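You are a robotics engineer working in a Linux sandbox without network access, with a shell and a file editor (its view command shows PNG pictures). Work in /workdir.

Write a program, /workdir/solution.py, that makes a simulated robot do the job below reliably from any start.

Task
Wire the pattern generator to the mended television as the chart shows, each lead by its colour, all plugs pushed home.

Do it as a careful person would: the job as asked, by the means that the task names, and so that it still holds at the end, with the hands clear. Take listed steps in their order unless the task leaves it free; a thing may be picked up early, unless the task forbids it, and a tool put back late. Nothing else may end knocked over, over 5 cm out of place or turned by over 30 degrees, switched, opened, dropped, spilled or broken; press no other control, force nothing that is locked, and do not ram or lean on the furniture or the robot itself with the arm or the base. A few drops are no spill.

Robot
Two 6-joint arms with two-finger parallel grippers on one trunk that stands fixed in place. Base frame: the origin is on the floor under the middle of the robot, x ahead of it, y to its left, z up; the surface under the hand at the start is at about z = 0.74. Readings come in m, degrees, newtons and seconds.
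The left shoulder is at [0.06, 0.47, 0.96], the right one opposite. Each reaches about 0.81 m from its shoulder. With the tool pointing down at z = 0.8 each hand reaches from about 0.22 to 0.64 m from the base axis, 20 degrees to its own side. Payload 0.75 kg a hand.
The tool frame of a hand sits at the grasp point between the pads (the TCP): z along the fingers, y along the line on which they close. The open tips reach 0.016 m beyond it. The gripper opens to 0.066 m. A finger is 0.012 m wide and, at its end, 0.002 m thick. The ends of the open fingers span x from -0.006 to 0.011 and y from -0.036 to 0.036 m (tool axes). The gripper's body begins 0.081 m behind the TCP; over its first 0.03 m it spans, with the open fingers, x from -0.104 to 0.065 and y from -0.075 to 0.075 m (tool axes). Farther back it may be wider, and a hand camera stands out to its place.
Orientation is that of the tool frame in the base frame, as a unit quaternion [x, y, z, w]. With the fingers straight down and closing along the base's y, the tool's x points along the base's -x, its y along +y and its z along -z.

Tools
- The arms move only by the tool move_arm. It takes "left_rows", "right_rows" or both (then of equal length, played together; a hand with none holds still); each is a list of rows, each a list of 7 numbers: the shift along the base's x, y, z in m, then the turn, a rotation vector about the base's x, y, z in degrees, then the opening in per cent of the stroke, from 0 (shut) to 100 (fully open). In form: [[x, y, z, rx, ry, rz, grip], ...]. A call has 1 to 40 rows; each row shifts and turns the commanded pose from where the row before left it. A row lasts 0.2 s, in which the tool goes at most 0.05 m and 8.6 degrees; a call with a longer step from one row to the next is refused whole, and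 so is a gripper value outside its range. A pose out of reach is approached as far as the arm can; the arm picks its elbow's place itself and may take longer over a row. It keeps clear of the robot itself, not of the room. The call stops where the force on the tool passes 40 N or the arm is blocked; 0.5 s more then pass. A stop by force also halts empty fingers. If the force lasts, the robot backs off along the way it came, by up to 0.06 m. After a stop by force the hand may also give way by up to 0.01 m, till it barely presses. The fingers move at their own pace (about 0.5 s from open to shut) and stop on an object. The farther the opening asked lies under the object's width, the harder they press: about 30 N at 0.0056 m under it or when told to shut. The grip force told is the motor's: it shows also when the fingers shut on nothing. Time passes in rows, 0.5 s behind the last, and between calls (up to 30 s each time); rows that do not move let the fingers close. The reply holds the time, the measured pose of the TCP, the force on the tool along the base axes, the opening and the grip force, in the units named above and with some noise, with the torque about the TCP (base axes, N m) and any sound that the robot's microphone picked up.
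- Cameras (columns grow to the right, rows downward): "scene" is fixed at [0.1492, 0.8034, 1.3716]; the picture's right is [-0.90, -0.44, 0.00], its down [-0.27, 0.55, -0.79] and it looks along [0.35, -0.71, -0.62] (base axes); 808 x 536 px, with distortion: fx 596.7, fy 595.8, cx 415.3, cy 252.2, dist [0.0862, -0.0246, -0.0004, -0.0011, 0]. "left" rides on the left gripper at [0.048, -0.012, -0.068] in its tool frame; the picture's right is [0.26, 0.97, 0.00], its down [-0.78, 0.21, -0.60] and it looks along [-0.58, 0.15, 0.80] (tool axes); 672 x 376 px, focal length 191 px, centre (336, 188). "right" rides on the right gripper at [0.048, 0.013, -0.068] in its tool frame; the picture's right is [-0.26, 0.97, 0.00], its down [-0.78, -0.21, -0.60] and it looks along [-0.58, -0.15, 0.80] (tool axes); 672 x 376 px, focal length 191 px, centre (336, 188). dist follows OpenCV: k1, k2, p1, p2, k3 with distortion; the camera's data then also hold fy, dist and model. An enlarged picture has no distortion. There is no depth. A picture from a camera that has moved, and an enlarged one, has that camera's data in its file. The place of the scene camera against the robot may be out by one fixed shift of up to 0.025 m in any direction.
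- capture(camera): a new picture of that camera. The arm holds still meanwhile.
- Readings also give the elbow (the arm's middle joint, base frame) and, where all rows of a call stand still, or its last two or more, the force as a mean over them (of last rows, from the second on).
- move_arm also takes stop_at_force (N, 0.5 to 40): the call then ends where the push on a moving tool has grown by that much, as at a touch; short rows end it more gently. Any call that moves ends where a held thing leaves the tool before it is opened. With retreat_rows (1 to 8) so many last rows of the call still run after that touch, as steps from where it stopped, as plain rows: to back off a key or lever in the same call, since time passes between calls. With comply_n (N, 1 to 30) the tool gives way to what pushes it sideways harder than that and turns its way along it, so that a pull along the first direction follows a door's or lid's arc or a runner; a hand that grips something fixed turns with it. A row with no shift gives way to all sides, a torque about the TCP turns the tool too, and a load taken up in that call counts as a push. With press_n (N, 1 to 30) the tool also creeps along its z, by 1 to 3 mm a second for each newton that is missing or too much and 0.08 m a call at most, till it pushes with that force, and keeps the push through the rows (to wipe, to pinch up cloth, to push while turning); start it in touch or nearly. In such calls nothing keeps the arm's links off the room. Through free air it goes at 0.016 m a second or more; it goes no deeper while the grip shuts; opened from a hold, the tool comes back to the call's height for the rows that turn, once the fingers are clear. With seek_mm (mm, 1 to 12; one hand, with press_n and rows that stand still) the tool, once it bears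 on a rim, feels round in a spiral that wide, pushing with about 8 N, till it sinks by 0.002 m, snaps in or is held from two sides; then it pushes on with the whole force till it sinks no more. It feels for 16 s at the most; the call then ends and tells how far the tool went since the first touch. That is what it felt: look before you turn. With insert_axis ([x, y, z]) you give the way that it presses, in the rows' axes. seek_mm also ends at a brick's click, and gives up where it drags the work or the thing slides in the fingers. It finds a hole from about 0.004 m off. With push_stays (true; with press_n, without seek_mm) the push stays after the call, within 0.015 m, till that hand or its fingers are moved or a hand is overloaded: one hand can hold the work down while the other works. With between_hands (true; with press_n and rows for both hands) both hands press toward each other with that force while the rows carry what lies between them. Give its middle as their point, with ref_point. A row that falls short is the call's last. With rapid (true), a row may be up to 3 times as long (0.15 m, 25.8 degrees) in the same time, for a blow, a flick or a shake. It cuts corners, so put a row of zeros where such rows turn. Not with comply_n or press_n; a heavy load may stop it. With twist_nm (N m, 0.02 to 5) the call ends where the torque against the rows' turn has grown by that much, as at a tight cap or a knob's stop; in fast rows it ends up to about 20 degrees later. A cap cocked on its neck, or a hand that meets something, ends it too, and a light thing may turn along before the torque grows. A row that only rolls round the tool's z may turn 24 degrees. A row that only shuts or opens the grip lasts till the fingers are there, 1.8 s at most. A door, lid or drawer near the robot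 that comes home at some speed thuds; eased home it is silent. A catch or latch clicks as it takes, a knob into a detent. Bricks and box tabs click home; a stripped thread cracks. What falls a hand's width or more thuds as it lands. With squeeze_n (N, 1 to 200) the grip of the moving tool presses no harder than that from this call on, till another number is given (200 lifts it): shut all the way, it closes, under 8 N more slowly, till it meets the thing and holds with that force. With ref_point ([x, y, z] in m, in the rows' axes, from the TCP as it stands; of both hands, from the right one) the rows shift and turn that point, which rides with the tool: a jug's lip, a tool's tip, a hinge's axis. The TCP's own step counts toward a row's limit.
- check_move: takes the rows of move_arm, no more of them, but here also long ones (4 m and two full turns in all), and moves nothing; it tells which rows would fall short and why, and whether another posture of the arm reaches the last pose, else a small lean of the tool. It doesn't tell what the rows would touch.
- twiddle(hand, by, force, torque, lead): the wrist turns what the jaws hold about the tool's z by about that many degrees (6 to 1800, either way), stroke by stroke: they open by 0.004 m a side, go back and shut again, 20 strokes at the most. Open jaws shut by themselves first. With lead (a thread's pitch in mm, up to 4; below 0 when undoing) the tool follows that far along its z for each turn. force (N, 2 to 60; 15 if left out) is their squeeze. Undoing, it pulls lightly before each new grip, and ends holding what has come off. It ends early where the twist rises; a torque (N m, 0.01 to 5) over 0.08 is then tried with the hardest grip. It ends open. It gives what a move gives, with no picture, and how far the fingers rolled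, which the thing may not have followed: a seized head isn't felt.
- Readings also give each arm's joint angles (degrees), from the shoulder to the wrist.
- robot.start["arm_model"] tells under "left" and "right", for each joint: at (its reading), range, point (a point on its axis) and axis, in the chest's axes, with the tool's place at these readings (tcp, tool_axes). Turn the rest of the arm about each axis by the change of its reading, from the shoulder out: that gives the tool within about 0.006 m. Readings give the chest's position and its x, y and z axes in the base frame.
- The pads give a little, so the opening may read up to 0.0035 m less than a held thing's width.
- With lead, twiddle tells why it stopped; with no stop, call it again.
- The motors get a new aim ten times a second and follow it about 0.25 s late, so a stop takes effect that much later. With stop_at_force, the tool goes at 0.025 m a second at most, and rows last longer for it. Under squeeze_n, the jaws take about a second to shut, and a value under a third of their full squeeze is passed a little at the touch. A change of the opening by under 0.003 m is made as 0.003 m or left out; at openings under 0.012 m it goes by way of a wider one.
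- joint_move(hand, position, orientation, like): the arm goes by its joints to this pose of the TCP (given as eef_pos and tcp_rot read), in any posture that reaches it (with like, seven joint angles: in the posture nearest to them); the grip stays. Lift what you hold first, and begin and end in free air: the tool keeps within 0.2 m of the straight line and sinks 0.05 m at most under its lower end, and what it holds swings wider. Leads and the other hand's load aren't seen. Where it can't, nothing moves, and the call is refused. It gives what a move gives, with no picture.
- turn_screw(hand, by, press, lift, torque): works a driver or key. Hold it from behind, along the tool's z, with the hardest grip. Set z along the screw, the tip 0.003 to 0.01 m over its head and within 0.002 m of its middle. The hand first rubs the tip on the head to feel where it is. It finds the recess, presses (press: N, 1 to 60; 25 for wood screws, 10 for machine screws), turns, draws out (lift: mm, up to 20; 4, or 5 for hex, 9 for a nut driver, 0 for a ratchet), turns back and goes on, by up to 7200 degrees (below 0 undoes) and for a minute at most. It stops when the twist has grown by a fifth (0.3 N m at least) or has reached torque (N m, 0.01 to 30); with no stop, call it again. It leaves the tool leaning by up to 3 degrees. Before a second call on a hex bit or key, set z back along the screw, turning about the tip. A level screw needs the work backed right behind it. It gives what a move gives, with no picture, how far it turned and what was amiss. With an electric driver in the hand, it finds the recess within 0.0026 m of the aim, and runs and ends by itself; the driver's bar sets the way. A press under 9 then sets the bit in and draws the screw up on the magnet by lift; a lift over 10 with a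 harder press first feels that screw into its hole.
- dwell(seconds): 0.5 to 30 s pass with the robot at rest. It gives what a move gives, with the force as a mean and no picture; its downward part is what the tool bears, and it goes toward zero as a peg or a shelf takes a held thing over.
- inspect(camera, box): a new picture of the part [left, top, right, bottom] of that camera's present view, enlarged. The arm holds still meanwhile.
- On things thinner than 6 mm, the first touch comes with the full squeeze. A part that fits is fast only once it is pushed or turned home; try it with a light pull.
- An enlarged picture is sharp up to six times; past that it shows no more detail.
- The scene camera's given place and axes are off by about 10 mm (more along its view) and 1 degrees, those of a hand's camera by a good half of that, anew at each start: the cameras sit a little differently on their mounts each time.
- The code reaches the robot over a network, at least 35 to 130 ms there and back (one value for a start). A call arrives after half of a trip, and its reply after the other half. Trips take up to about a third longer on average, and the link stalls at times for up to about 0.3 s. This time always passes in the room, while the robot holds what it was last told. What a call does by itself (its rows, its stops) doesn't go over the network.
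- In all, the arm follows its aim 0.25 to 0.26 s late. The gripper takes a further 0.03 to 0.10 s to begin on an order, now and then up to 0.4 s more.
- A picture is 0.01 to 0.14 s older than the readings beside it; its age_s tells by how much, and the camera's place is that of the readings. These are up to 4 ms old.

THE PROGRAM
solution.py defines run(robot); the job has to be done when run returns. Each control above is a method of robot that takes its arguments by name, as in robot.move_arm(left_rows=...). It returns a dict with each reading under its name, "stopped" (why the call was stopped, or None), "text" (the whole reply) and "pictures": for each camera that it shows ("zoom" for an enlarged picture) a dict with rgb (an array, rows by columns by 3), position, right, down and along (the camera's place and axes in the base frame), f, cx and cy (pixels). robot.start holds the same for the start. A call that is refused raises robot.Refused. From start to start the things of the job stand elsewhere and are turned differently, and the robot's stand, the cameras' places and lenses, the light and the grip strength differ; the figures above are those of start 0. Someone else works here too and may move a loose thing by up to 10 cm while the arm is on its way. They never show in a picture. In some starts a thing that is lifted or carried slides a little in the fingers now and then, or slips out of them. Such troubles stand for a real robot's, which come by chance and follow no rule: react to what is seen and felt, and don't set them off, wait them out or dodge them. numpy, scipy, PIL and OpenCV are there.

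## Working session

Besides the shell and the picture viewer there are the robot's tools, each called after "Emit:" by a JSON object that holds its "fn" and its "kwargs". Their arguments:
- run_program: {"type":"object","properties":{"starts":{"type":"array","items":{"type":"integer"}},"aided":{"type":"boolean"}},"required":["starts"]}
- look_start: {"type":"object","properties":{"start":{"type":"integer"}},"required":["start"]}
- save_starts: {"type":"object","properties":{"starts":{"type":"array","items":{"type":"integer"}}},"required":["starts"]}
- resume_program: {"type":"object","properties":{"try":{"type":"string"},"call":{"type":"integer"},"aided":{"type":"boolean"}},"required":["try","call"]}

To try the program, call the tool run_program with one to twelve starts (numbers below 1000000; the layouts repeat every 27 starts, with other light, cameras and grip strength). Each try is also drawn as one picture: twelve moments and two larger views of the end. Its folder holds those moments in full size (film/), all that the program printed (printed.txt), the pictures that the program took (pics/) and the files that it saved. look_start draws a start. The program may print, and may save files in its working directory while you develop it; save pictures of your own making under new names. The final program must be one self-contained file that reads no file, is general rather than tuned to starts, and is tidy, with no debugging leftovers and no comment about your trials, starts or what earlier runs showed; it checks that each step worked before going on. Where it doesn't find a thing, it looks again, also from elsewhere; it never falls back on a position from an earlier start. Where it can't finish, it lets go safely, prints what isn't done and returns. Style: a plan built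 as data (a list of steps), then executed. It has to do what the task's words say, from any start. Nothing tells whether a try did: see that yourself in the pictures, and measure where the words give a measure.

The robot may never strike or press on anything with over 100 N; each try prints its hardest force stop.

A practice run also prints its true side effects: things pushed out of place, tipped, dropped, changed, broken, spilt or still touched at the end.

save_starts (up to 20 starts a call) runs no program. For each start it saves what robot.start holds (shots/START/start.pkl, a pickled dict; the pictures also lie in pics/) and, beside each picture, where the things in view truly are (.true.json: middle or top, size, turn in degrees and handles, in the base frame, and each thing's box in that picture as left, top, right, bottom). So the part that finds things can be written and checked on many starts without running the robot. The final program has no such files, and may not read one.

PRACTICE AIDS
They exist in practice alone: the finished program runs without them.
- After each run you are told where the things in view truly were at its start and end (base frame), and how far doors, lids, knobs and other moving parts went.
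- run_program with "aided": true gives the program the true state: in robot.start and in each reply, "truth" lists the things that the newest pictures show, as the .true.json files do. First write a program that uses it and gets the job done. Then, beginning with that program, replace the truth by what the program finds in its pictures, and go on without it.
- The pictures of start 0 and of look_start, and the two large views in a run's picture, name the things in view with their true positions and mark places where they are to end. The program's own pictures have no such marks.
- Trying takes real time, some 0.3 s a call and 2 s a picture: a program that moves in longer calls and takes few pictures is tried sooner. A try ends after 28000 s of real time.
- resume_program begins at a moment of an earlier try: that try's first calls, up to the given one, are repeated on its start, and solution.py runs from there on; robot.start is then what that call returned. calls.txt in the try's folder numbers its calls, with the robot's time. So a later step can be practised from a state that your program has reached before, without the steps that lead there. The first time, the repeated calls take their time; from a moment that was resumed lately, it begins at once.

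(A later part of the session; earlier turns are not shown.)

```bash
cd /workdir/dev && cat v_job.py
```

```text
# ---------------------------------------------------------------- holds

CABLE = 0.0044      # a cord's thickness
HOVER = 0.07        # height from which a hand looks at what it is about to take
UP = np.array([0, 0, 1.0])


class Hold:
    """A way to take a lying plug: the fingers' frame in the plug's axes, with the tips this high.

    A firm hold serves for plugging in; the others only for laying the plug down in a better place.
    """

    def __init__(self, shape, tilt, roll, back, raised=0.0, heading=0):
        at_axis = reaching((-back, 0, 0), heading, tilt, roll)
        tips = grid_of([-TIP_HALF, TIP_HALF], np.array([-1, 1]) * (shape.radius + TIP_THICK), [0])
        bite = (shape.radius - raised + (tips @ at_axis[2, :3]).min()) / -at_axis[2, 2]
        self.frame = at_axis @ frame(origin=(0, 0, bite - TIP_Z))
        self.back, self.raised, self.roll, self.bite = back, raised, roll, bite
        self.up = rot("z", heading) @ rot("x", roll) @ UP
        self.firm = is_firm(shape, inv(self.frame), 0.0029)
        if self.firm:
            self.cost = abs(tilt - 30) / 15 + abs(roll) / 8 + 150 * abs(back - shape.middle - 0.002)
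        else:
            self.cost = (10 + 1500 * max(0, 0.0045 - bite) + abs(roll) / 20 + heading / 360
                         + 100 * abs(back - shape.middle))

    def over(self, plug, height):
        return plug @ frame(origin=height * self.up) @ self.frame


def squared(held):
    """The held plug's frame, turned about its own axis to stand square to the fingers."""
    ahead = held[:3, 0]
    up = unit(np.cross(ahead, [0, -np.sign(ahead[0]), 0]))
    return frame(np.stack([ahead, np.cross(up, ahead), up], 1), held[:3, 3])


def is_firm(shape, held, least_bite=0.0007):
    """Whether a plug that lies so in the fingers can be pushed into a socket."""
    ahead, tip = held[:3, 0], held[:3, 3]
    if ahead[0] < 0.5:
        return False
    back = tip[0] / ahead[0]
    bite = TIP_Z - (tip - back * ahead)[2]
    return bool(19 < np.degrees(np.arcsin(ahead[2])) < 42 and abs(ahead[1]) < 0.12 and bite > least_bite
                and abs(back - shape.middle - 0.001) < 0.009)


def holds_for(shape, raised):
    """All holds that are worth a thought, with the fingertips this far over the plug's underside."""
    backs = shape.middle + np.array([0.002, -0.003, 0.006])
    holds = [Hold(shape, tilt, roll, back, raised)
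             for tilt in (30, 25, 35, 21) for roll in (0, 5, -5, 10, -10) for back in backs]
    holds += [Hold(shape, tilt, roll, back, raised, heading)
              for tilt in (0, 10, 20) for roll in (0, 8, -8, 16, -16, 24, -24, 32, -32)
              for back in shape.middle + np.array([0, -7, 7, -14, -21, 21]) / 1000 for heading in (0, 180)]
    return [hold for hold in holds if hold.bite > 0.0009]


class Plug:
    """A plug, or a place on its cord, that lies on the table, and what was last seen round it."""

    def __init__(self, colour, pose, shape=None, maps=()):
        self.colour, self.shape, self.pose = colour, shape or SHAPES[colour], pose
        self.maps, self.crossed, self.blocked, self.laid = list(maps), [], [], []

    @property
    def centre(self):
        return self.shape.centre(self.pose)

    def apart(self, hold):
        """How far the hold is from a lead that lies over the plug, or from where the fingers met one."""
        return min((abs(back - hold.back) for back in [*self.crossed, *self.blocked]), default=1.0)

    def opening_for(self, hold):
        """The widest opening at which the fingers come down on no other lead, or None."""
        radius, widest = self.shape.radius, 0.0045 if abs(hold.roll) < 12 else 0.0033
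        if self.apart(hold) < 0.013:
            return None
        above_leads = self.centre[2] - radius + hold.raised > TABLE + CABLE - 0.0012 and self.apart(hold) > 0.025
        if above_leads or not self.maps:
            return 2 * (radius + widest)
        table, clutter = self.maps[0]
        for spare in (widest, 0.0026):
            across = radius + np.arange(0.0025, spare + 0.0028, 0.001)
            points = grid_of(np.arange(-0.007, 0.0071, 0.002) - hold.back, np.r_[across, -across], [0])
            if table.at(clutter, apply(self.pose, points)).max() < 0.5:
                return 2 * (radius + spare)
        return None


# ---------------------------------------------------------------- finding plugs

# Poses from which the left hand looks over the table: x, y, height, heading, tilt. The right one mirrors them.
SURVEY = ((0.31, 0.30, 0.19, 0, 24), (0.33, 0.05, 0.19, 0, 24), (0.37, 0.27, 0.19, 0, 25),
          (0.35, 0.10, 0.17, 90, 25), (0.27, 0.14, 0.19, 0, 22), (0.35, 0.30, 0.17, 90, 25),
          (0.39, 0.0, 0.13, 0, 28), (0.39, 0.16, 0.13, 0, 28))


class Lookout(Bench):
    """Keeps track of the plugs that lie on the table."""

    def __init__(self, robot):
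        super().__init__(robot)
        self.loose = []

    def use(self, hand):
        """Give this hand the room, by parking the other."""
        self.park(self.other(hand))
        return hand

    def lacking(self, colour):
        """How many loose plugs of this colour are still to be found."""
        return (sum(socket.colour == colour and not socket.filled for socket in self.sockets)
                - sum(plug.colour == colour for plug in self.loose))

    def table_map(self, hand, view, middle, half):
        return TableMap(view, hand.camera(view), middle, half, self.boxes())

    def fit_lying(self, hand, view, shape, guess, either_way=False):
        """A loose plug's pose, found round the guess, and the quality of the fit."""
        camera = hand.camera(view)
        seen, quality = shape.fit_lying(view, inv(camera) @ guess, either_way)
        dev_log("plugfit", "black" if shape is COAX else "red", seen, quality)  #D
        pitch = pitch_of(camera @ seen)
        return shape.lying(camera @ seen, pitch if pitch > 12 else 0), quality

    def confirm(self, hand, colour, guess, likely=True):
        """Look closely at what seems to be a plug. Gives it, or None.

        One that doesn't fit as lying may stand on its tip, propped up by its cord.
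        """
        shape = SHAPES[colour]
        view = hand.look(shape.centre(guess)[None], 0.042)
        table = self.table_map(hand, view, shape.centre(guess), (0.08, 0.08))
        near = [pose for _, pose in table.plugs(colour)
                if np.linalg.norm(shape.centre(pose) - shape.centre(guess)) < 0.02]
        guess = (near or [shape.lying(guess)])[0]
        pose, quality = self.fit_lying(hand, view, shape, guess, either_way=True)
        if quality < 0.72 and likely:
            fits = [self.fit_lying(hand, view, shape, shape.propped(way, hand.camera(view)[:3, 3], pitch))
                    for way in (guess, shape.reversed(guess)) for pitch in (22, 38, 54)]
            pose, quality = max([(pose, quality)] + [fit for fit in fits if fit[1] > 0.8], key=lambda fit: fit[1])
        lowest = min(pose[2, 3], shape.centre(pose)[2])
        if (quality < 0.66 or abs(lowest - TABLE - 0.008) > 0.016
                or not shape.is_coloured(view, inv(hand.camera(view)) @ pose, colour)):
            return None
        plug = Plug(colour, pose, maps=[(table, table.clutter(colour, pose))])
        plug.crossed = table.crossings(colour, pose) if pitch_of(pose) < 12 else []
        dev_log("clutter", colour, table.image, plug.maps[0][1], plug.crossed)  #D
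        return plug

    def survey(self, colours=tuple(SHAPES), near=(0.35, 0.3)):
        """Look over the table from one place after another till all loose plugs are known."""
        posts = [(rank // 2, hand,
                  reaching((x, y if hand.sign > 0 else -0.15 - y, TABLE + z), hand.sign * heading, tilt))
                 for rank, (x, y, z, heading, tilt) in enumerate(SURVEY) for hand in self.hands.values()]
        refuted = []
        for _, hand, post in sorted(posts, key=lambda p: (p[0], np.linalg.norm(p[2][:2, 3] - near))):
            if not any(self.lacking(colour) > 0 for colour in colours):
                return
            self.use(hand).opening = STROKE
            path = self.route(hand, post) if self.can_stand(hand, post, STROKE, 0.012) else None
            if path is None or not hand.follow(path):
                continue
            table = self.table_map(hand, hand.look(), (0.39, post[1, 3]), (0.21, 0.3))
            dev_log("map", table.image, table.seen, table.corner)  #D
            for colour in colours:
                for score, pose in table.plugs(colour):
                    centre = SHAPES[colour].centre(pose)
                    known = [plug.centre for plug in self.loose if plug.colour == colour]
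                    known += [spot for name, spot, best in refuted if name == colour and score < best + 0.05]
                    if (score < 0.68 or self.lacking(colour) <= 0
                            or any(np.linalg.norm(centre - spot) < 0.03 for spot in known)):
                        continue
                    plug = self.confirm(hand, colour, pose, likely=score > 0.85)
                    dev_log("survey", colour, score, centre, plug is not None)  #D
                    if plug:
                        self.loose.append(Plug(colour, plug.pose))
                    else:
                        refuted.append((colour, centre, score))

    def look_again(self, hand, plug):
        """Find the plug anew from above, where it is now. True if it is there."""
        twins = [other.centre for other in self.loose if other.colour == plug.colour and other is not plug]
        table = self.table_map(hand, hand.look(), plug.centre, (0.16, 0.16))
        for score, pose in table.plugs(plug.colour)[:3]:
            centre = plug.shape.centre(pose)
            if score > 0.55 and all(np.linalg.norm(centre - twin) > np.linalg.norm(centre - plug.centre)
                                    for twin in twins):
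                found = self.confirm(hand, plug.colour, pose)
                if found:
                    break
        else:
            found = self.confirm(hand, plug.colour, plug.pose)
        if found:
            plug.pose, plug.crossed = found.pose, found.crossed
            plug.maps = found.maps + [(table, table.clutter(plug.colour, plug.pose, shadows=True))]
        return bool(found)

    def forget(self, colour):
        self.loose = [plug for plug in self.loose if plug.colour != colour]

    def plug_for(self, socket):
        """Of a lead's loose ends, the one on the side of the socket's device."""
        ends = [plug for plug in self.loose if plug.colour == socket.colour]
        return max(ends, key=lambda plug: plug.centre[1] * self.hands[socket.device.side].sign, default=None)


# ---------------------------------------------------------------- taking and laying down

class Handler(Lookout):
    """Takes plugs off the table and lays them down again."""

    def __init__(self, robot):
        super().__init__(robot)
        self.holds = {shape: sorted(holds_for(shape, 0) + holds_for(shape, CABLE), key=lambda hold: hold.cost)
                      for shape in (PHONO, COAX)}
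        self.holds[CORD] = sorted((Hold(CORD, tilt, roll, 0, 0, heading) for tilt in (0, 10, 20, 30)
                                   for roll in (0, 10, -10) for heading in (0, 180)), key=lambda hold: hold.cost)

    def clearance(self, hand, poses, width, boxes, start=None):
        """Least room of the arm at these poses, which follow each other, or -1 if out of reach."""
        balls = hand_balls(width)
        least = np.inf
        for pose in poses:
            placed = np.c_[apply(pose, balls[:, :3]), balls[:, 3]]
            least = min(least, room_left(placed, boxes), room_left(placed[:len(BODY_BALLS)], [TABLE_TOP]))
            if least < 0:
                return least
        for pose in poses:
            start = hand.arm.solve(pose, start)
            if start is None:
                return -1
            least = min(least, room_left(arm_balls(hand, start, width)[-4:], boxes))
        return least

    def post(self, hand, socket, aside=0.0):
        """A pose from which this hand's camera faces the socket, or None."""
        inward = aside - 0.3 * socket.device.panel.socket(socket.name)[1, 3]
        for tilt, heading in sorted(grid_of((46, 41, 36, 30), (0, 12, -12, 24, -24)),
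                                    key=lambda way: abs(way[1]) / 2 - way[0]):
            pose = socket.pose @ reaching((-0.095, inward, 0.06), heading, tilt)
            if self.clearance(hand, [pose], 0.026, self.boxes()) > 0.005 and hand.arm.solve(pose)[4] > np.radians(21):
                return pose
        return None

    def seating(self, hand, socket, held, way=((-0.03, 0, 0.006), (-0.04, 0, 0.02))):
        """The turn about the socket's axis at which this hand can plug in, coming this way, or None."""
        shape, boxes = SHAPES[socket.colour], self.boxes(socket)
        for spin in (0, 8, -8, 16, -16, 24, -24, 32, -32):
            poses = [socket.pose @ frame(rot("x", spin), shift) @ inv(held)
                     for shift in ((shape.pin + 0.002, 0, 0), *way)]
            if self.clearance(hand, poses, 0.026, boxes) > 0.005 and hand.arm.solve(poses[0])[2] > np.radians(32):
                return spin if self.post(hand, socket) is not None else None
        return None

    def choose_hold(self, plug, socket, boxes=None):
        """The best (cost, hand, hold, opening) for taking the plug, or None."""
        boxes = self.boxes() if boxes is None else boxes
        best, seats = None, {}
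        for hold in self.holds[plug.shape]:
            if best and hold.cost >= best[0]:
                break
            opening = plug.opening_for(hold)
            if opening is None:
                continue
            for hand in self.hands.values():
                cost = (hold.cost + 0.6 * (hand.side != socket.device.side)
                        + 150 * (2 * plug.shape.radius + 0.009 - opening) + 1100 * max(0, 0.028 - plug.apart(hold)))
                if best and cost >= best[0]:
                    continue
                room = self.clearance(hand, [hold.over(plug.pose, h) for h in (0, 0.025, 0.05, HOVER)], opening, boxes)
                if room < 0.005:
                    continue
                if hold.firm:
                    key = hand, round(hold.frame[2, 0] ** 2 + hold.frame[1, 0] ** 2, 2)
                    if key not in seats:
                        seats[key] = self.seating(hand, socket, squared(inv(hold.frame)))
                    cost += 15 if seats[key] is None else abs(seats[key]) / 30
                cost += 150 * max(0, 0.014 - room)
                if best is None or cost < best[0]:
                    best = cost, hand, hold, opening
        return best

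    def in_hand(self, hand, shape, guess, face=None):
        """Where the plug lies in the fingers, or None where it isn't there."""
        if hand.width < 0.002:
            return None
        view = hand.look(apply(hand.pose @ guess, [(0, 0, 0), (-shape.length, 0, 0)]), 0.009)
< truncated lines 292-584 >
... shape = SHAPES[socket.colour]

        def goal(depth, up=0.0):
            return socket.pose @ frame(rot("x", spin), (depth, 0, up)) @ inv(held)

        def depth():
            return tip_at(socket, hand, held)[0]

        def entered():
            return min(depth(), shape.pin) if snapped(hand) or depth() > 0.003 else None

        def advance(step, gain=0.4):
            if not hand.creep(goal(depth() + step), held[:3, 3], socket.pose[:3, 0], gain):
                raise Trouble("the hand was stopped before the socket")
            dev_log("advance", step, tip_at(socket, hand, held), hand.force @ socket.pose[:3, :3])  #D

        def lean(forces, until, feeling=0.0):
            for _ in hand.push(goal(0), held[:3, 3], socket.pose[:3, 0], forces, feeling):
                dev_log("push", _, tip_at(socket, hand, held), hand.heard, np.round(hand.force @ socket.pose[:3, :3]), np.degrees(gap(goal(0), hand.pose)[3:]).round(1))  #D
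                if snapped(hand) or depth() > until or np.linalg.norm(tip_at(socket, hand, held)[1:]) > 0.003:
                    break

        self.face(hand, socket, shape.balls(held))
        hand.slide(goal(-0.04, 0.02), 0.015)
        for _ in range(4):
            hand.slide(goal(-0.026, 0.002), 0.01)
            held = self.measure(hand, socket, held, strict=False)
            if not is_firm(shape, held):
                break
            advance(max(0.003, -0.018 - depth()), 1)
            for _ in range(3):
                advance(np.clip(-0.007 - depth(), 0.002, 0.004))
            held = self.measure(hand, socket, held)
            hand.strain, hand.heard = np.zeros(6), ""
            for _ in range(8):
                if depth() > 0.002 or hand.held_back(held[:3, 3], socket.pose[:3, 0]) > 0.0025 and depth() > -0.001:
                    break
                advance(0.0028 if depth() < -0.0005 else 0.002)
            if -0.001 < depth() < 0.003:
                lean((3, 4, 5), 0.003, feeling=2.0)
            if depth() > min(0.003, shape.pin - 0.0078):
                lean((6, 9, 12), shape.pin + 0.001)
            hand.relax()
            socket.snapped, socket.depth = snapped(hand), entered()
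            if not socket.snapped:
                held = self.measure(hand, socket, held, strict=False)
                socket.depth = entered()
            if socket.filled:
                break
            self.draw_back(hand, socket, held)
        return held

    def draw_back(self, hand, socket, held):
        """Take the held plug straight away from the panel."""
        axes = socket.pose[:3, :3]
        depth = tip_at(socket, hand, held)[0]
        if depth > -0.03:
            hand.slide(moved_by(hand.pose, axes @ [min(-0.004, -0.008 - depth), 0, 0]), 0.005)
            hand.slide(moved_by(hand.pose, axes @ [-0.034 - tip_at(socket, hand, held)[0], 0, 0.006]), 0.01)

    @staticmethod
    def let_go(hand):
        """Open the fingers and draw them back off a plug that sticks in its socket."""
        hand.grip(0.025)
        hand.slide(moved_by(hand.pose, hand.pose[:3, :3] @ [0, 0, -0.028]), 0.008)

    def check(self, socket):
        """See whether a plug is in the socket, and how far."""
        hand = self.viewer(socket)
        shape, collar = SHAPES[socket.colour], SHAPES[socket.colour].parts[1, 0]
        tries = grid_of(np.arange(-12, 1.1, 1) / 1000, [-0.001, 0, 0.001], [-0.002, 0, 0.001],
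                        np.radians([-5, 0]), [0])
        self.use(hand).opening = 0.025
        socket.home = stranger = False
        for aside in (0, 0.04 * hand.sign, -0.03 * hand.sign):
            panel = self.face(hand, socket, aside=aside)
            mouth = panel @ socket.device.panel.socket(socket.name)
            view = hand.look(apply(hand.camera() @ mouth, [(0, 0, 0), (-shape.length, 0, 0)]), 0.012)
            seen, quality = shape.fit(view, mouth @ frame(origin=(shape.pin, 0, 0)),
                                      np.array([0.01, 0.002, 0.002, 0.1, 0.1]), tries, panel)
            dev_log("plugfit", "black" if shape is COAX else "red", seen, quality)  #D
            eye, point = inv(mouth)[:3, 3], apply(inv(mouth) @ seen, (-collar, 0, 0))
            on_axis = eye + (point - eye) * eye[2] / (eye[2] - point[2])
            dev_log("say", "check", round(quality, 2), (1000 * (on_axis + [collar, 0, 0])).round(1), (1000 * point[2]).round(1), socket.snapped)  #D
            if quality > 0.6 and abs(point[2]) < 0.005 and abs(on_axis[1]) < 0.003:
                socket.depth = on_axis[0] + collar
                stranger = not shape.is_coloured(view, seen, socket.colour)
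                if not stranger:
                    socket.snapped &= socket.depth > shape.pin - 0.003
                    socket.home = socket.snapped
                    return
        if stranger:
            raise Trouble("the plug in the socket has another colour")
        socket.depth, socket.snapped = None, False

    def straddle(self, hand, socket, back, bite):
        """Bring the open fingers down on both sides of the plug that sticks in the socket, so far from its tip.

        Gives the plug's pose in the fingers.
        """
        for tilt in (30, 24, 18, 36):
            held = inv(reaching((-back, 0, 0), 0, tilt) @ frame(origin=(0, 0, bite - TIP_Z)))
            spin = self.seating(hand, socket, held, [(socket.depth, 0, 0), (socket.depth - 0.014, 0, 0.026)])
            if spin is not None:
                break
        else:
            raise Trouble("the hand has no room to get at its plug in the socket")

        def goal(up):
            return socket.pose @ frame(rot("x", spin), (socket.depth, 0, 0)) @ frame(origin=(0, 0, up)) @ inv(held)

        hand.opening, hand.heard = 0.024, ""
        hand.slide(moved_by(goal(0.026), -0.004 * socket.pose[:3, 0]), 0.015)
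        self.see_device(hand, socket.device, "close")
        for up, gain in ((0.016, 1), (0.007, 0.6), (0.002, 0.5), (0, 0.5)):
            hand.creep(goal(up), apply(held, (-back, 0, 0)), -socket.pose[:3, 2], gain)
        return held

    def press_home(self, socket):
        """Take the plug that sticks in the socket behind its shoulder, and push till it snaps home."""
        hand, shape = self.viewer(socket), SHAPES[socket.colour]
        held = self.straddle(hand, socket, shape.length - 0.0005, 0.0065)
        point, force, lacking = apply(held, (-shape.length, 0, 0)), 0, shape.pin - socket.depth
        try:
            shut = hand.grip(0)
            dev_log("say", "regrip", hand.width, (1000 * tip_at(socket, hand, held)).round(1))  #D
            if shut and hand.width > 0.002 and not snapped(hand):
                inward = rot("z", -80 * socket.device.panel.socket(socket.name)[1, 3])
                most = socket.device.bears if hand.width > 0.004 else 15
                for force, made in hand.work_in(point, socket.pose[:3, :3] @ inward, most):
                    dev_log("push", force, tip_at(socket, hand, held), hand.heard, np.round(hand.force @ socket.pose[:3, :3]), 0, hand.width)  #D
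                    if snapped(hand) or made[0] > max(lacking, 0) + 0.003 or abs(made[1]) > 0.0035:
                        break
                print(force, end="")  #D
                hand.relax()
        finally:
            self.let_go(hand)
        socket.snapped = snapped(hand) or force >= 19 and lacking < 0.0012

    def take_out(self, socket):
        """Draw a plug that doesn't go home out of its socket, and lay it down for a fresh start."""
        hand, shape = self.viewer(socket), SHAPES[socket.colour]
        hold = Hold(shape, 30, 0, shape.middle + 0.002)
        held = self.straddle(hand, socket, hold.back, hold.bite)

        def is_out():
            return tip_at(socket, hand, held)[0] < -0.003

        if hand.grip(0):
            for _ in hand.push(hand.pose, held[:3, 3], -socket.pose[:3, 0], (2, 4, 6, 8, 10, 12)):
                dev_log("push", _, tip_at(socket, hand, held), hand.heard, hand.width)  #D
                if is_out():
                    break
            hand.relax()
        held = self.in_hand(hand, shape, held) if is_out() else None
        print("out", held is not None, end=" ")  #D
        if held is None:
            self.let_go(hand)
            return self.check(socket)
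        socket.depth = None
        plug = Plug(socket.colour, socket.pose @ frame(origin=(-0.09, 0, shape.radius - SOCKET_HEIGHT / 1000)))
        self.loose.append(plug)
        self.put_back(hand, socket, plug, hold, held)

    def viewer(self, socket):
        """The hand that sees to a socket: the one that filled it, else one that can face it."""
        hand = self.hands[socket.device.side]
        return socket.hand or (hand if self.post(hand, socket) is not None else self.other(hand))

    def fetch(self, socket, aside=False):
        """Take the socket's plug off the table. It ends in the socket, or in a better place."""
        if self.lacking(socket.colour) > 0:
            self.survey([socket.colour], socket.pose[:2, 3])
        plug = self.plug_for(socket)
        if plug is None:
            self.check(socket)
            if socket.filled:
                return
            raise Trouble("its plug isn't to be found")
        choice = self.get_over(plug, socket) if len(plug.blocked) < 3 else None
        if choice is None:
            print("tow;", end=" ")  #D
            return self.tow(plug, socket)
        hand, hold, opening = choice
        dev_log("hold", str(socket), hand.side, hold.__dict__, opening, aside)  #D
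        print(socket.colour[0] + socket.device.name[0] + hand.side[0], round(hold.cost, 1), end=" ")  #D
        held = self.take(hand, plug, hold, opening)
        try:
            if not aside and hand.width < 2 * plug.shape.radius and is_firm(plug.shape, held):
                spin = self.seating(hand, socket, held)
                held = held if spin is None else self.enter(hand, socket, held, spin)
        finally:
            if socket.filled:
                socket.hand = hand
                self.loose.remove(plug)
                self.let_go(hand)
            else:
                self.put_back(hand, socket, plug, hold, held)

    def put_back(self, hand, socket, plug, hold, held):
        """Lay a plug that can't be plugged in as it is held on the table."""
        try:
            if np.linalg.norm(tip_at(socket, hand, held)[1:]) < 0.015:
                self.draw_back(hand, socket, held)
            if hand.width > 0.002:
                self.lay_down(hand, plug, hold, held, self.free_spot(plug, socket, hand, hold))
                print("laid;", end=" ")  #D
                return
        except Trouble:
            hand.slide(moved_by(hand.pose, UP * (TABLE + 0.025 - hand.pose[2, 3])), 0.008)
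        self.loose.remove(plug)
        hand.grip(0.025)
        hand.slide(moved_by(hand.pose, UP * max(0.01, TABLE + 0.1 - hand.pose[2, 3])), 0.012)

    def put_aside(self, socket):
        """Lay the socket's plug where no other plug will be in the way of taking it."""
        self.fetch(socket, aside=True)

    def heed_pops(self):
        """After the sound of a plug coming out, see which one it was."""
        if any(hand.popped for hand in self.hands.values()):
            for hand in self.hands.values():
                hand.popped = False
            for socket in [socket for socket in self.sockets if socket.home]:
                self.check(socket)
                if not socket.home:
                    raise Trouble(f"{socket} has been pulled out")

    def connect(self, socket):
        """Bring the socket's plug into it and home. One that gets no farther for all pushing is taken out again."""
        for _ in range(4):
            if not socket.filled:
                self.heed_pops()
                self.fetch(socket)
        if not socket.filled:
            raise Trouble("its plug hasn't gone into the socket")
        self.check(socket)
        depths = []
        while socket.filled and not socket.home and len(depths) < 3:
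            depths.append(socket.depth)
            print("p", end="")  #D
            self.press_home(socket)
            self.check(socket)
        if not socket.filled:
            raise Trouble("its plug has come out again")
        if not socket.home:
            if socket.depth < depths[1] + 0.002:
                self.take_out(socket)
            raise Trouble("its plug doesn't go home")
        print(" in;", end=" ")  #D

    def verify(self, socket):
        """See that a plug which was pushed home is still there."""
        self.check(socket)
        if not socket.home:
            raise Trouble("its plug has come loose")

    def order(self, sockets):
        """The sockets in the order of work, each with whether its plug is only to be put aside.

        Plugs that lie close to the sockets go first, before other plugs and leads hang over them.
        """
        mouths = np.array([socket.pose[:2, 3] for socket in self.sockets])
        plugs = {socket: Plug(socket.colour, self.plug_for(socket).pose)
                 for socket in sockets if not socket.filled and self.plug_for(socket)}
        done, efforts, turns = [], {}, []

        def nearness(socket):
            if socket not in plugs:
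                return 0.0 if socket.filled else 1.0
            own = np.linalg.norm(socket.pose[:2, 3] - plugs[socket].centre[:2])
            return np.linalg.norm(mouths - plugs[socket].centre[:2], axis=1).min() + 0.1 * own

        def effort(socket, taken):
            close = frozenset(other for other in taken if other is not socket
                              and np.linalg.norm(plugs[socket].centre[:2] - other.pose[:2, 3]) < 0.17)
            if (socket, close) not in efforts:
                choice = self.choose_hold(plugs[socket], socket, self.boxes() + [other.box() for other in close])
                efforts[socket, close] = choice[0] if choice else np.inf
            return efforts[socket, close]

        def hinders(socket):
            return any(effort(other, done + [socket]) > effort(other, done) + 2 for other in plugs)

        waiting = sorted(sockets, key=lambda socket: (socket.setbacks, nearness(socket)))
        while waiting:
            socket = next((socket for socket in waiting if not hinders(socket)), None)
            if socket is None:
                socket = min(plugs, key=nearness)
                turns.append((socket, True))
            else:
                turns.append((socket, False))
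                waiting.remove(socket)
                done.append(socket)
            plugs.pop(socket, None)
        return turns

    def withdraw(self, hand):
        """Open the hand and take it well away from the work."""
        hand.opening = max(hand.opening, 0.03)
        try:
            self.park(hand)
        except Trouble:
            hand.slide(moved_by(hand.pose, (-0.03, 0, max(0.02, TABLE + 0.16 - hand.pose[2, 3]))), 0.015)
            self.park(hand)
```

```bash
cd /workdir/dev && cat v_arm.py
```

```text
# ---------------------------------------------------------------- arms

JOINTS = [0, 1, 3, 4, 5, 6]                             # which of the seven readings are those of joints
FINGERS = frame(origin=(0.0025, 0, 0.0005))             # the fingers' middle in the tool's axes
PLAY = np.radians([0.1, 0.75, 0.33, 0.13, 0.13, 0.1])   # how far friction keeps each joint behind its aim
STIFFNESS = np.array([70, 280, 450, 55, 115, 10])       # of each joint, N m per radian
LONGEST_LEAD = 0.062                                    # of the aim over the hand while it presses
SWAY = 4.0                                              # sideways force (N) that works a tight plug in
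ROW_SHIFT, ROW_TURN = 0.03, np.radians(6.5)


class Trouble(Exception):
    """A step did not work out."""


class Arm:
    """Kinematics of one arm. Angles are in radians; poses are those of the fingers."""

    def __init__(self, model, chest):
        self.at = np.radians(model["at"])[JOINTS]
        self.points = apply(chest, np.array(model["point"])[JOINTS])
        self.axes = unit(np.array(model["axis"], float)[JOINTS] @ chest[:3, :3].T)
        self.tip = chest @ frame(turn(rotvec(np.array(model["tool_axes"]).T)), model["tcp"]) @ FINGERS
        self.low, self.high = (np.radians(model["range"])[JOINTS] + [0.1, -0.1]).T
        self.low[2:5] = np.maximum(self.low[2:5], np.radians([22, -125, 16]))
        self.high[3] = np.radians(125)
        self.twist = np.zeros((6, 4, 4))
        self.twist[:, :3, :3] = np.cross(np.eye(3), self.axes[:, None])
        self.twist[:, :3, 3] = np.cross(self.points, self.axes)
        self.square = self.twist @ self.twist

    def links(self, q):
        angle = (q - self.at)[:, None, None]
        links = np.eye(4) + np.sin(angle) * self.twist + (1 - np.cos(angle)) * self.square
        for j in range(1, 6):
            links[j] = links[j - 1] @ links[j]
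        return links

    def pose(self, q):
        return self.links(q)[5] @ self.tip

    def spread(self, q):
        """The pose, a point on each joint's axis, and the Jacobian."""
        links = self.links(q)
        pose = links[5] @ self.tip
        axes = np.einsum("jab,jb->ja", links[:, :3, :3], self.axes)
        points = np.einsum("jab,jb->ja", links[:, :3, :3], self.points) + links[:, :3, 3]
        return pose, points, np.vstack([np.cross(axes, pose[:3, 3] - points).T, axes.T])

    def nearest(self, pose, q, rounds=25):
        """Angles for the pose, found from q on, and whether they reach it."""
        weights = np.array([1, 1, 1, 0.2, 0.2, 0.2])
        for _ in range(rounds):
            now, _, J = self.spread(q)
            miss = gap(now, pose) * weights
            if miss @ miss < 1e-10:
                return q, True
            J = J * weights[:, None]
            step = np.linalg.solve(J.T @ J + 1e-5 * np.eye(6), J.T @ miss)
            q = q + step * min(1, 0.5 / np.abs(step).max())
        return q, False

    def solve(self, pose, near=None):
        """Angles for the pose in the everyday posture, well inside the ranges, or None."""
        if near is None:
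            out = apply(pose, (0, 0, -0.2)) - self.points[1]
            swing = -np.arctan2(out[1], out[0])
            near = np.array([swing, 0.4, 1.4, 0, 1.0, 0])
            near[5] = rotvec(self.pose(near)[:3, :3].T @ pose[:3, :3])[2] * -1
        q, reached = self.nearest(pose, near)
        if q[4] < 0:
            q = q * [1, 1, 1, 1, -1, 1] + [0, 0, 0, np.pi, 0, np.pi]
        q = (q + np.pi) % (2 * np.pi) - np.pi
        return q if reached and np.all((q > self.low) & (q < self.high)) else None


class Hand:
    """One arm with its gripper and camera. Its angles are the motors' plus learnt offsets.

    The motors' aim lies ahead of the angles by lag, for friction, and by strain, for what holds it back.
    """

    def __init__(self, robot, side):
        self.robot, self.side = robot, side
        self.sign = 1 if side == "left" else -1
        start = robot.start
        chest = frame(np.array(start["chest axes"], float).T, start["chest position"])
        self.arm = Arm(start["arm_model"][side], chest)
        self.offsets, self.lag, self.strain = np.zeros(6), np.zeros(6), np.zeros(6)
        self.mount = nominal_mount(side)
        self.opening, self.heard, self.popped = STROKE, "", False
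        self.lens = View(start["pictures"][side])
        self.note(start)

    def note(self, reply):
        def read(name):
            return np.array(reply[f"{self.side}_{name}"], float)

        told = frame(Rotation.from_quat(read("tcp_rot")).as_matrix(), read("eef_pos")) @ FINGERS
        self.motors = self.arm.nearest(told, np.radians(read("joint angles"))[JOINTS], 3)[0]
        self.width, self.force = float(read("grip_width")), read("ft_force")

    def listen(self, reply):
        self.heard += str(reply.get("heard") or "")
        self.popped |= "pop" in str(reply.get("heard"))

    @property
    def q(self):
        return self.motors + self.offsets

    @property
    def pose(self):
        return self.arm.pose(self.q)

    def camera(self, view=None):
        """The camera's frame now, or when it took the view."""
        return self.arm.pose((view or self).motors + self.offsets) @ self.mount

    # -- pictures

    def look(self, points=None, margin=0.0):
        """The whole picture, or the part of it around these points, enlarged."""
        if points is None:
            reply = self.robot.capture(camera=self.side)
        else:
            near = apply(inv(self.camera()), points)
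            near[:, 2] = np.maximum(near[:, 2], 0.02)
            pixels, rim = self.lens.project(near), margin * self.lens.f / near[:, 2:]
            size = self.lens.size
            low, high = np.clip((pixels - rim).min(0), 0, size), np.clip((pixels + rim).max(0), 0, size)
            half = size / 2 * np.clip(((high - low) / size).max(), 1 / 6, 1)
            middle = np.clip((low + high) / 2, half, size - half)
            box = [int(round(v)) for v in np.r_[middle - half, middle + half]]
            reply = self.robot.inspect(camera=self.side, box=box)
        self.listen(reply)
        view = View(reply["pictures"][self.side if points is None else "zoom"])
        view.motors = self.motors
        view.visible = past_fingers(self.mount, self.width)
        return view

    # -- moves

    def send(self, rows):
        rows = [[*map(float, row), 100 * self.opening / STROKE] for row in rows]
        reply = self.robot.move_arm(**{f"{self.side}_rows": rows})
        self.note(reply)
        self.listen(reply)
        return reply

    def grip(self, opening):
        """Open or shut the fingers. True unless the call was stopped."""
        self.opening = float(np.clip(opening, 0, STROKE))
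        if self.send(np.zeros((2, 6)))["stopped"]:
            self.lag, self.strain = np.zeros(6), np.zeros(6)
            return False
        return True

    def command(self, aims, rest=2):
        """Lead the motors' aim through these angles. True unless the move was stopped."""
        poses = [self.arm.pose(q - self.offsets) @ inv(FINGERS) for q in [self.q + self.lag + self.strain, *aims]]
        rows = []
        for a, b in zip(poses, poses[1:]):
            step = gap(a, b)
            parts = int(max(np.linalg.norm(step[:3]) / 0.049, np.linalg.norm(step[3:]) / 0.148)) + 1
            rows += [np.r_[step[:3], np.degrees(step[3:])] / parts] * parts
        rows += [np.zeros(6)] * rest
        for first in range(0, len(rows), 40):
            if self.send(rows[first:first + 40])["stopped"]:
                self.lag, self.strain = np.zeros(6), np.zeros(6)
                return False
        return True

    def follow(self, path):
        """Run through these angles, leading each joint by its friction. True unless stopped."""
        aims, lag = [], self.lag
        for before, target in zip([self.q, *path], path):
            lag = np.clip(lag + 4 * (target - before), -PLAY, PLAY)
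            aims.append(target + lag)
        if not self.command(aims):
            return False
        self.lag, self.strain = lag, np.zeros(6)
        return True

    def jacobian(self, point):
        now, _, J = self.arm.spread(self.q)
        J[:3] += np.cross(J[3:].T, now[:3, :3] @ point).T
        return J

    def step_toward(self, pose, point, axis, along, across, spin):
        """The joints' turn that makes good these shares of what the hand's point lacks of the pose."""
        now, weights = self.pose, np.array([1, 1, 1, 0.1, 0.1, 0.1])
        miss = apply(pose, point) - apply(now, point)
        wanted = np.r_[across * miss + (along - across) * axis * (miss @ axis), spin * gap(now, pose)[3:]]
        J = self.jacobian(point) * weights[:, None]
        return np.linalg.solve(J.T @ J + 2e-5 * np.eye(6), J.T @ (wanted * weights))

    def creep(self, pose, point, axis, gain=0.4):
        """One small step of this point of the hand along the axis, to where the pose has it.

        A miss across the axis is only partly made good, since the joints move in small jerks.
        """
        step = self.step_toward(pose, point, axis, 1, gain, 0.6 * gain)
        turning = np.clip(np.abs(step) / np.radians(0.15), 0, 1) * [0, 1, 1, 0, 0, 0]
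        lag = self.lag + turning * (np.sign(step) * PLAY - self.lag)
        aim = self.q + step + lag + self.strain
        if not self.command([aim], rest=1):
            return False
        self.lag, self.strain = lag, aim - lag - self.q
        return True

    def held_back(self, point, axis):
        """How far something keeps this point of the hand short of its aim."""
        return self.jacobian(point)[:3] @ self.strain @ axis

    def eased(self, load):
        """The joints' leads, cut back so far that the arm doesn't count as blocked."""
        levers = self.jacobian(np.zeros(3))[:3]
        while np.linalg.norm(levers @ load) > LONGEST_LEAD:
            load = load * [0.97, 0.998, 0.998, 0.998, 0.998, 0.998]
        return load

    def push(self, pose, point, axis, forces, feeling=0.0):
        """Press the point along the axis with one force after another, yielding after each.

        The joints are unequally soft, so each one's aim is led by its own share of the load.
        With feeling (N), the point is also urged sideways to where the pose has it.
        """
        trim = np.zeros(6)
        for force in forces:
            trim += self.step_toward(pose, point, axis, 0, 0.5, 0.5)
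            miss = apply(pose, point) - apply(self.pose, point)
            miss -= axis * (miss @ axis)
            urge = feeling * miss / max(np.linalg.norm(miss), 0.0007)
            load = self.eased(trim + (force * axis + urge) @ self.jacobian(point)[:3] / STIFFNESS)
            start, aim = self.q + self.lag + self.strain, self.q + self.lag + load
            if not self.command([start + (aim - start) * part for part in (1 / 3, 2 / 3, 1)]):
                return
            self.strain = aim - self.lag - self.q
            dev_log("strain", self.q, self.strain, self.jacobian(np.zeros(3)), self.force)  #D
            yield force

    def work_in(self, point, axes, most):
        """Press the point along the first axis and sway it along the other two, as with a tight plug.

        The force grows only while the point gets no farther. Each bout yields it and the way made, in those axes.
        """
        begin, (ahead, aside, up) = self.pose, axes.T
        count = np.arange(24)[:, None]
        phase, swell = count * np.pi / 4, np.minimum(1, np.minimum((count + 1) / 2, (24 - count) / 5))
        trim, force, made, stalls = np.zeros(6), 5, np.zeros(3), 0
        for bout in range(24):
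            give = self.jacobian(point)[:3] / STIFFNESS
            back = self.step_toward(begin, point, ahead, 0, 1, 0.5)
            trim += 0.7 * back
            load = back + trim + force * ahead @ give
            sway = (np.cos(phase) * up + np.sin(phase * (1 - bout % 2 / 3)) * aside) @ give
            slack = PLAY * np.tanh(3 * sway / np.hypot(up @ give, aside @ give)) * [0, 1, 1, 0, 0, 0]
            sway = swell * (SWAY * min(1, bout / 2) * sway + slack)
            start, aim = self.q + self.lag + self.strain, self.q + self.eased(load)
            if not self.command([(start + aim) / 2, aim, *(self.q + self.eased(load + s) for s in sway), aim]):
                return
            self.lag, self.strain = np.zeros(6), aim - self.q
            before, made = made, (apply(self.pose, point) - apply(begin, point)) @ axes
            yield force, made
            if force < 13:
                force += 4
            elif made[0] - before[0] < 0.00025:
                stalls += force >= most
                force = min(most, force + 2)
            if stalls == 3:
                return

    def relax(self):
        """Take the load off the joints without moving them."""
        self.lag, self.strain = np.zeros(6), self.strain + self.lag
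        if self.command([self.q + self.strain * part for part in (0.75, 0.5, 0.25, 0)]):
            self.strain = np.zeros(6)

    def line(self, pose, start=None, stride=ROW_SHIFT):
        """Angles along the straight way to the pose, or None where the arm can't keep to it."""
        q = self.q if start is None else start
        begin = self.arm.pose(q)
        way = gap(begin, pose)
        count = int(max(np.linalg.norm(way[:3]) / stride, np.linalg.norm(way[3:]) / ROW_TURN)) + 1
        path = []
        for part in np.arange(1, count + 1) / count:
            after, reached = self.arm.nearest(moved_by(begin, way * part), q)
            if not reached or np.abs(after - q).max() > 0.6:
                return None
            path.append(after)
            q = after
        return path

    def swing(self, start, end, stride=ROW_SHIFT):
        """Angles along the even turn of all joints from start to end."""
        poses = [self.arm.pose(start + (end - start) * part) for part in np.linspace(0, 1, 5)]
        steps = np.array([gap(a, b) for a, b in zip(poses, poses[1:])])
        count = int(4 * max(np.linalg.norm(steps[:, :3], axis=1).max() / stride,
                            np.linalg.norm(steps[:, 3:], axis=1).max() / ROW_TURN)) + 1
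        return [start + (end - start) * k / count for k in range(1, count + 1)]

    def slide(self, pose, stride=ROW_SHIFT):
        """Go straight to a near pose; by the joints where the wrist would have to whirl for that."""
        path = self.line(pose, stride=stride)
        if path is None:
            end = self.arm.solve(pose)
            if end is None or np.abs(end - self.q).max() > 2:
                raise Trouble("the arm can't keep to the straight way")
            path = self.swing(self.q, end, stride)
        return self.follow(path)

    def drag(self, pose):
        """Go straight toward the pose bit by bit, but not on against something that holds the hand back."""
        for q in self.line(pose, stride=0.012) or []:
            self.follow([q])
            dev_log("say", "drag", (1000 * gap(self.pose, self.arm.pose(q))[:3]).round(1), self.force)  #D
            if np.linalg.norm(gap(self.pose, self.arm.pose(q))[:3]) > 0.007:
                self.strain = q - self.q
                self.relax()
                return


def reaching(point, heading, tilt, roll=0):
    """Fingers at the point, tilted toward the heading, with the camera on that side."""
    return frame(rot("z", heading) @ rot("x", roll) @ rot("y", -tilt) @ np.diag([1, -1, -1]), point)


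# ---------------------------------------------------------------- room to move

BODY_BALLS = np.vstack([
    [(0.05, 0, -0.07, 0.022), (0.04, 0, -0.1, 0.024), (-0.055, 0, -0.11, 0.024),
     (0, 0, -0.13, 0.042), (0, 0, -0.17, 0.04), (0, 0, -0.205, 0.042)],
    grid_of([-0.088], [-0.011, 0.011], [-0.099, -0.118], [0.022]),
    grid_of([-0.03, 0.03], np.linspace(-0.072, 0.072, 7), [-0.085, -0.114], [0.005]),
    grid_of([0], [-0.072, -0.045, 0.045, 0.072], [-0.085, -0.114], [0.005])])


def hand_balls(width):
    """Balls (x, y, z, radius) on the hand's outer edges, in the fingers' axes; its body's first."""
    back, s, edge = grid_of([0.002, 0.012, 0.024, 0.038, 0.053, 0.075], [-1, 1], [-1, 1]).T
    x = edge * (TIP_HALF + np.where(edge > 0, FRONT_SLOPE, REAR_SLOPE) * back - 0.002)
    y = s * (width / 2 + OUTER_SLOPE * np.minimum(back, 0.056))
    return np.vstack([BODY_BALLS, np.c_[x, y, TIP_Z - back, np.full(len(x), 0.0025)]])


def arm_balls(hand, q, width, extra=()):
    """The balls of hand and forearm in the room."""
    pose, points, _ = hand.arm.spread(q)
    own = np.vstack([hand_balls(width), np.reshape(extra, (-1, 4))])
    forearm = points[4] + (points[3] - points[4]) * np.arange(1, 5)[:, None] / 2
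    return np.vstack([np.c_[apply(pose, own[:, :3]), own[:, 3]], np.c_[forearm, [0.04] * 4]])


def room_left(balls, boxes):
    """Least distance between the balls and the boxes (pose, low corner, high corner)."""
    least = np.inf
    for pose, low, high in boxes:
        inside = (balls[:, :3] - pose[:3, 3]) @ pose[:3, :3]
        out = np.maximum(low - inside, inside - high)
        away = np.linalg.norm(np.maximum(out, 0), axis=1) + np.minimum(out.max(1), 0)
        least = min(least, (away - balls[:, 3]).min())
    return least
```

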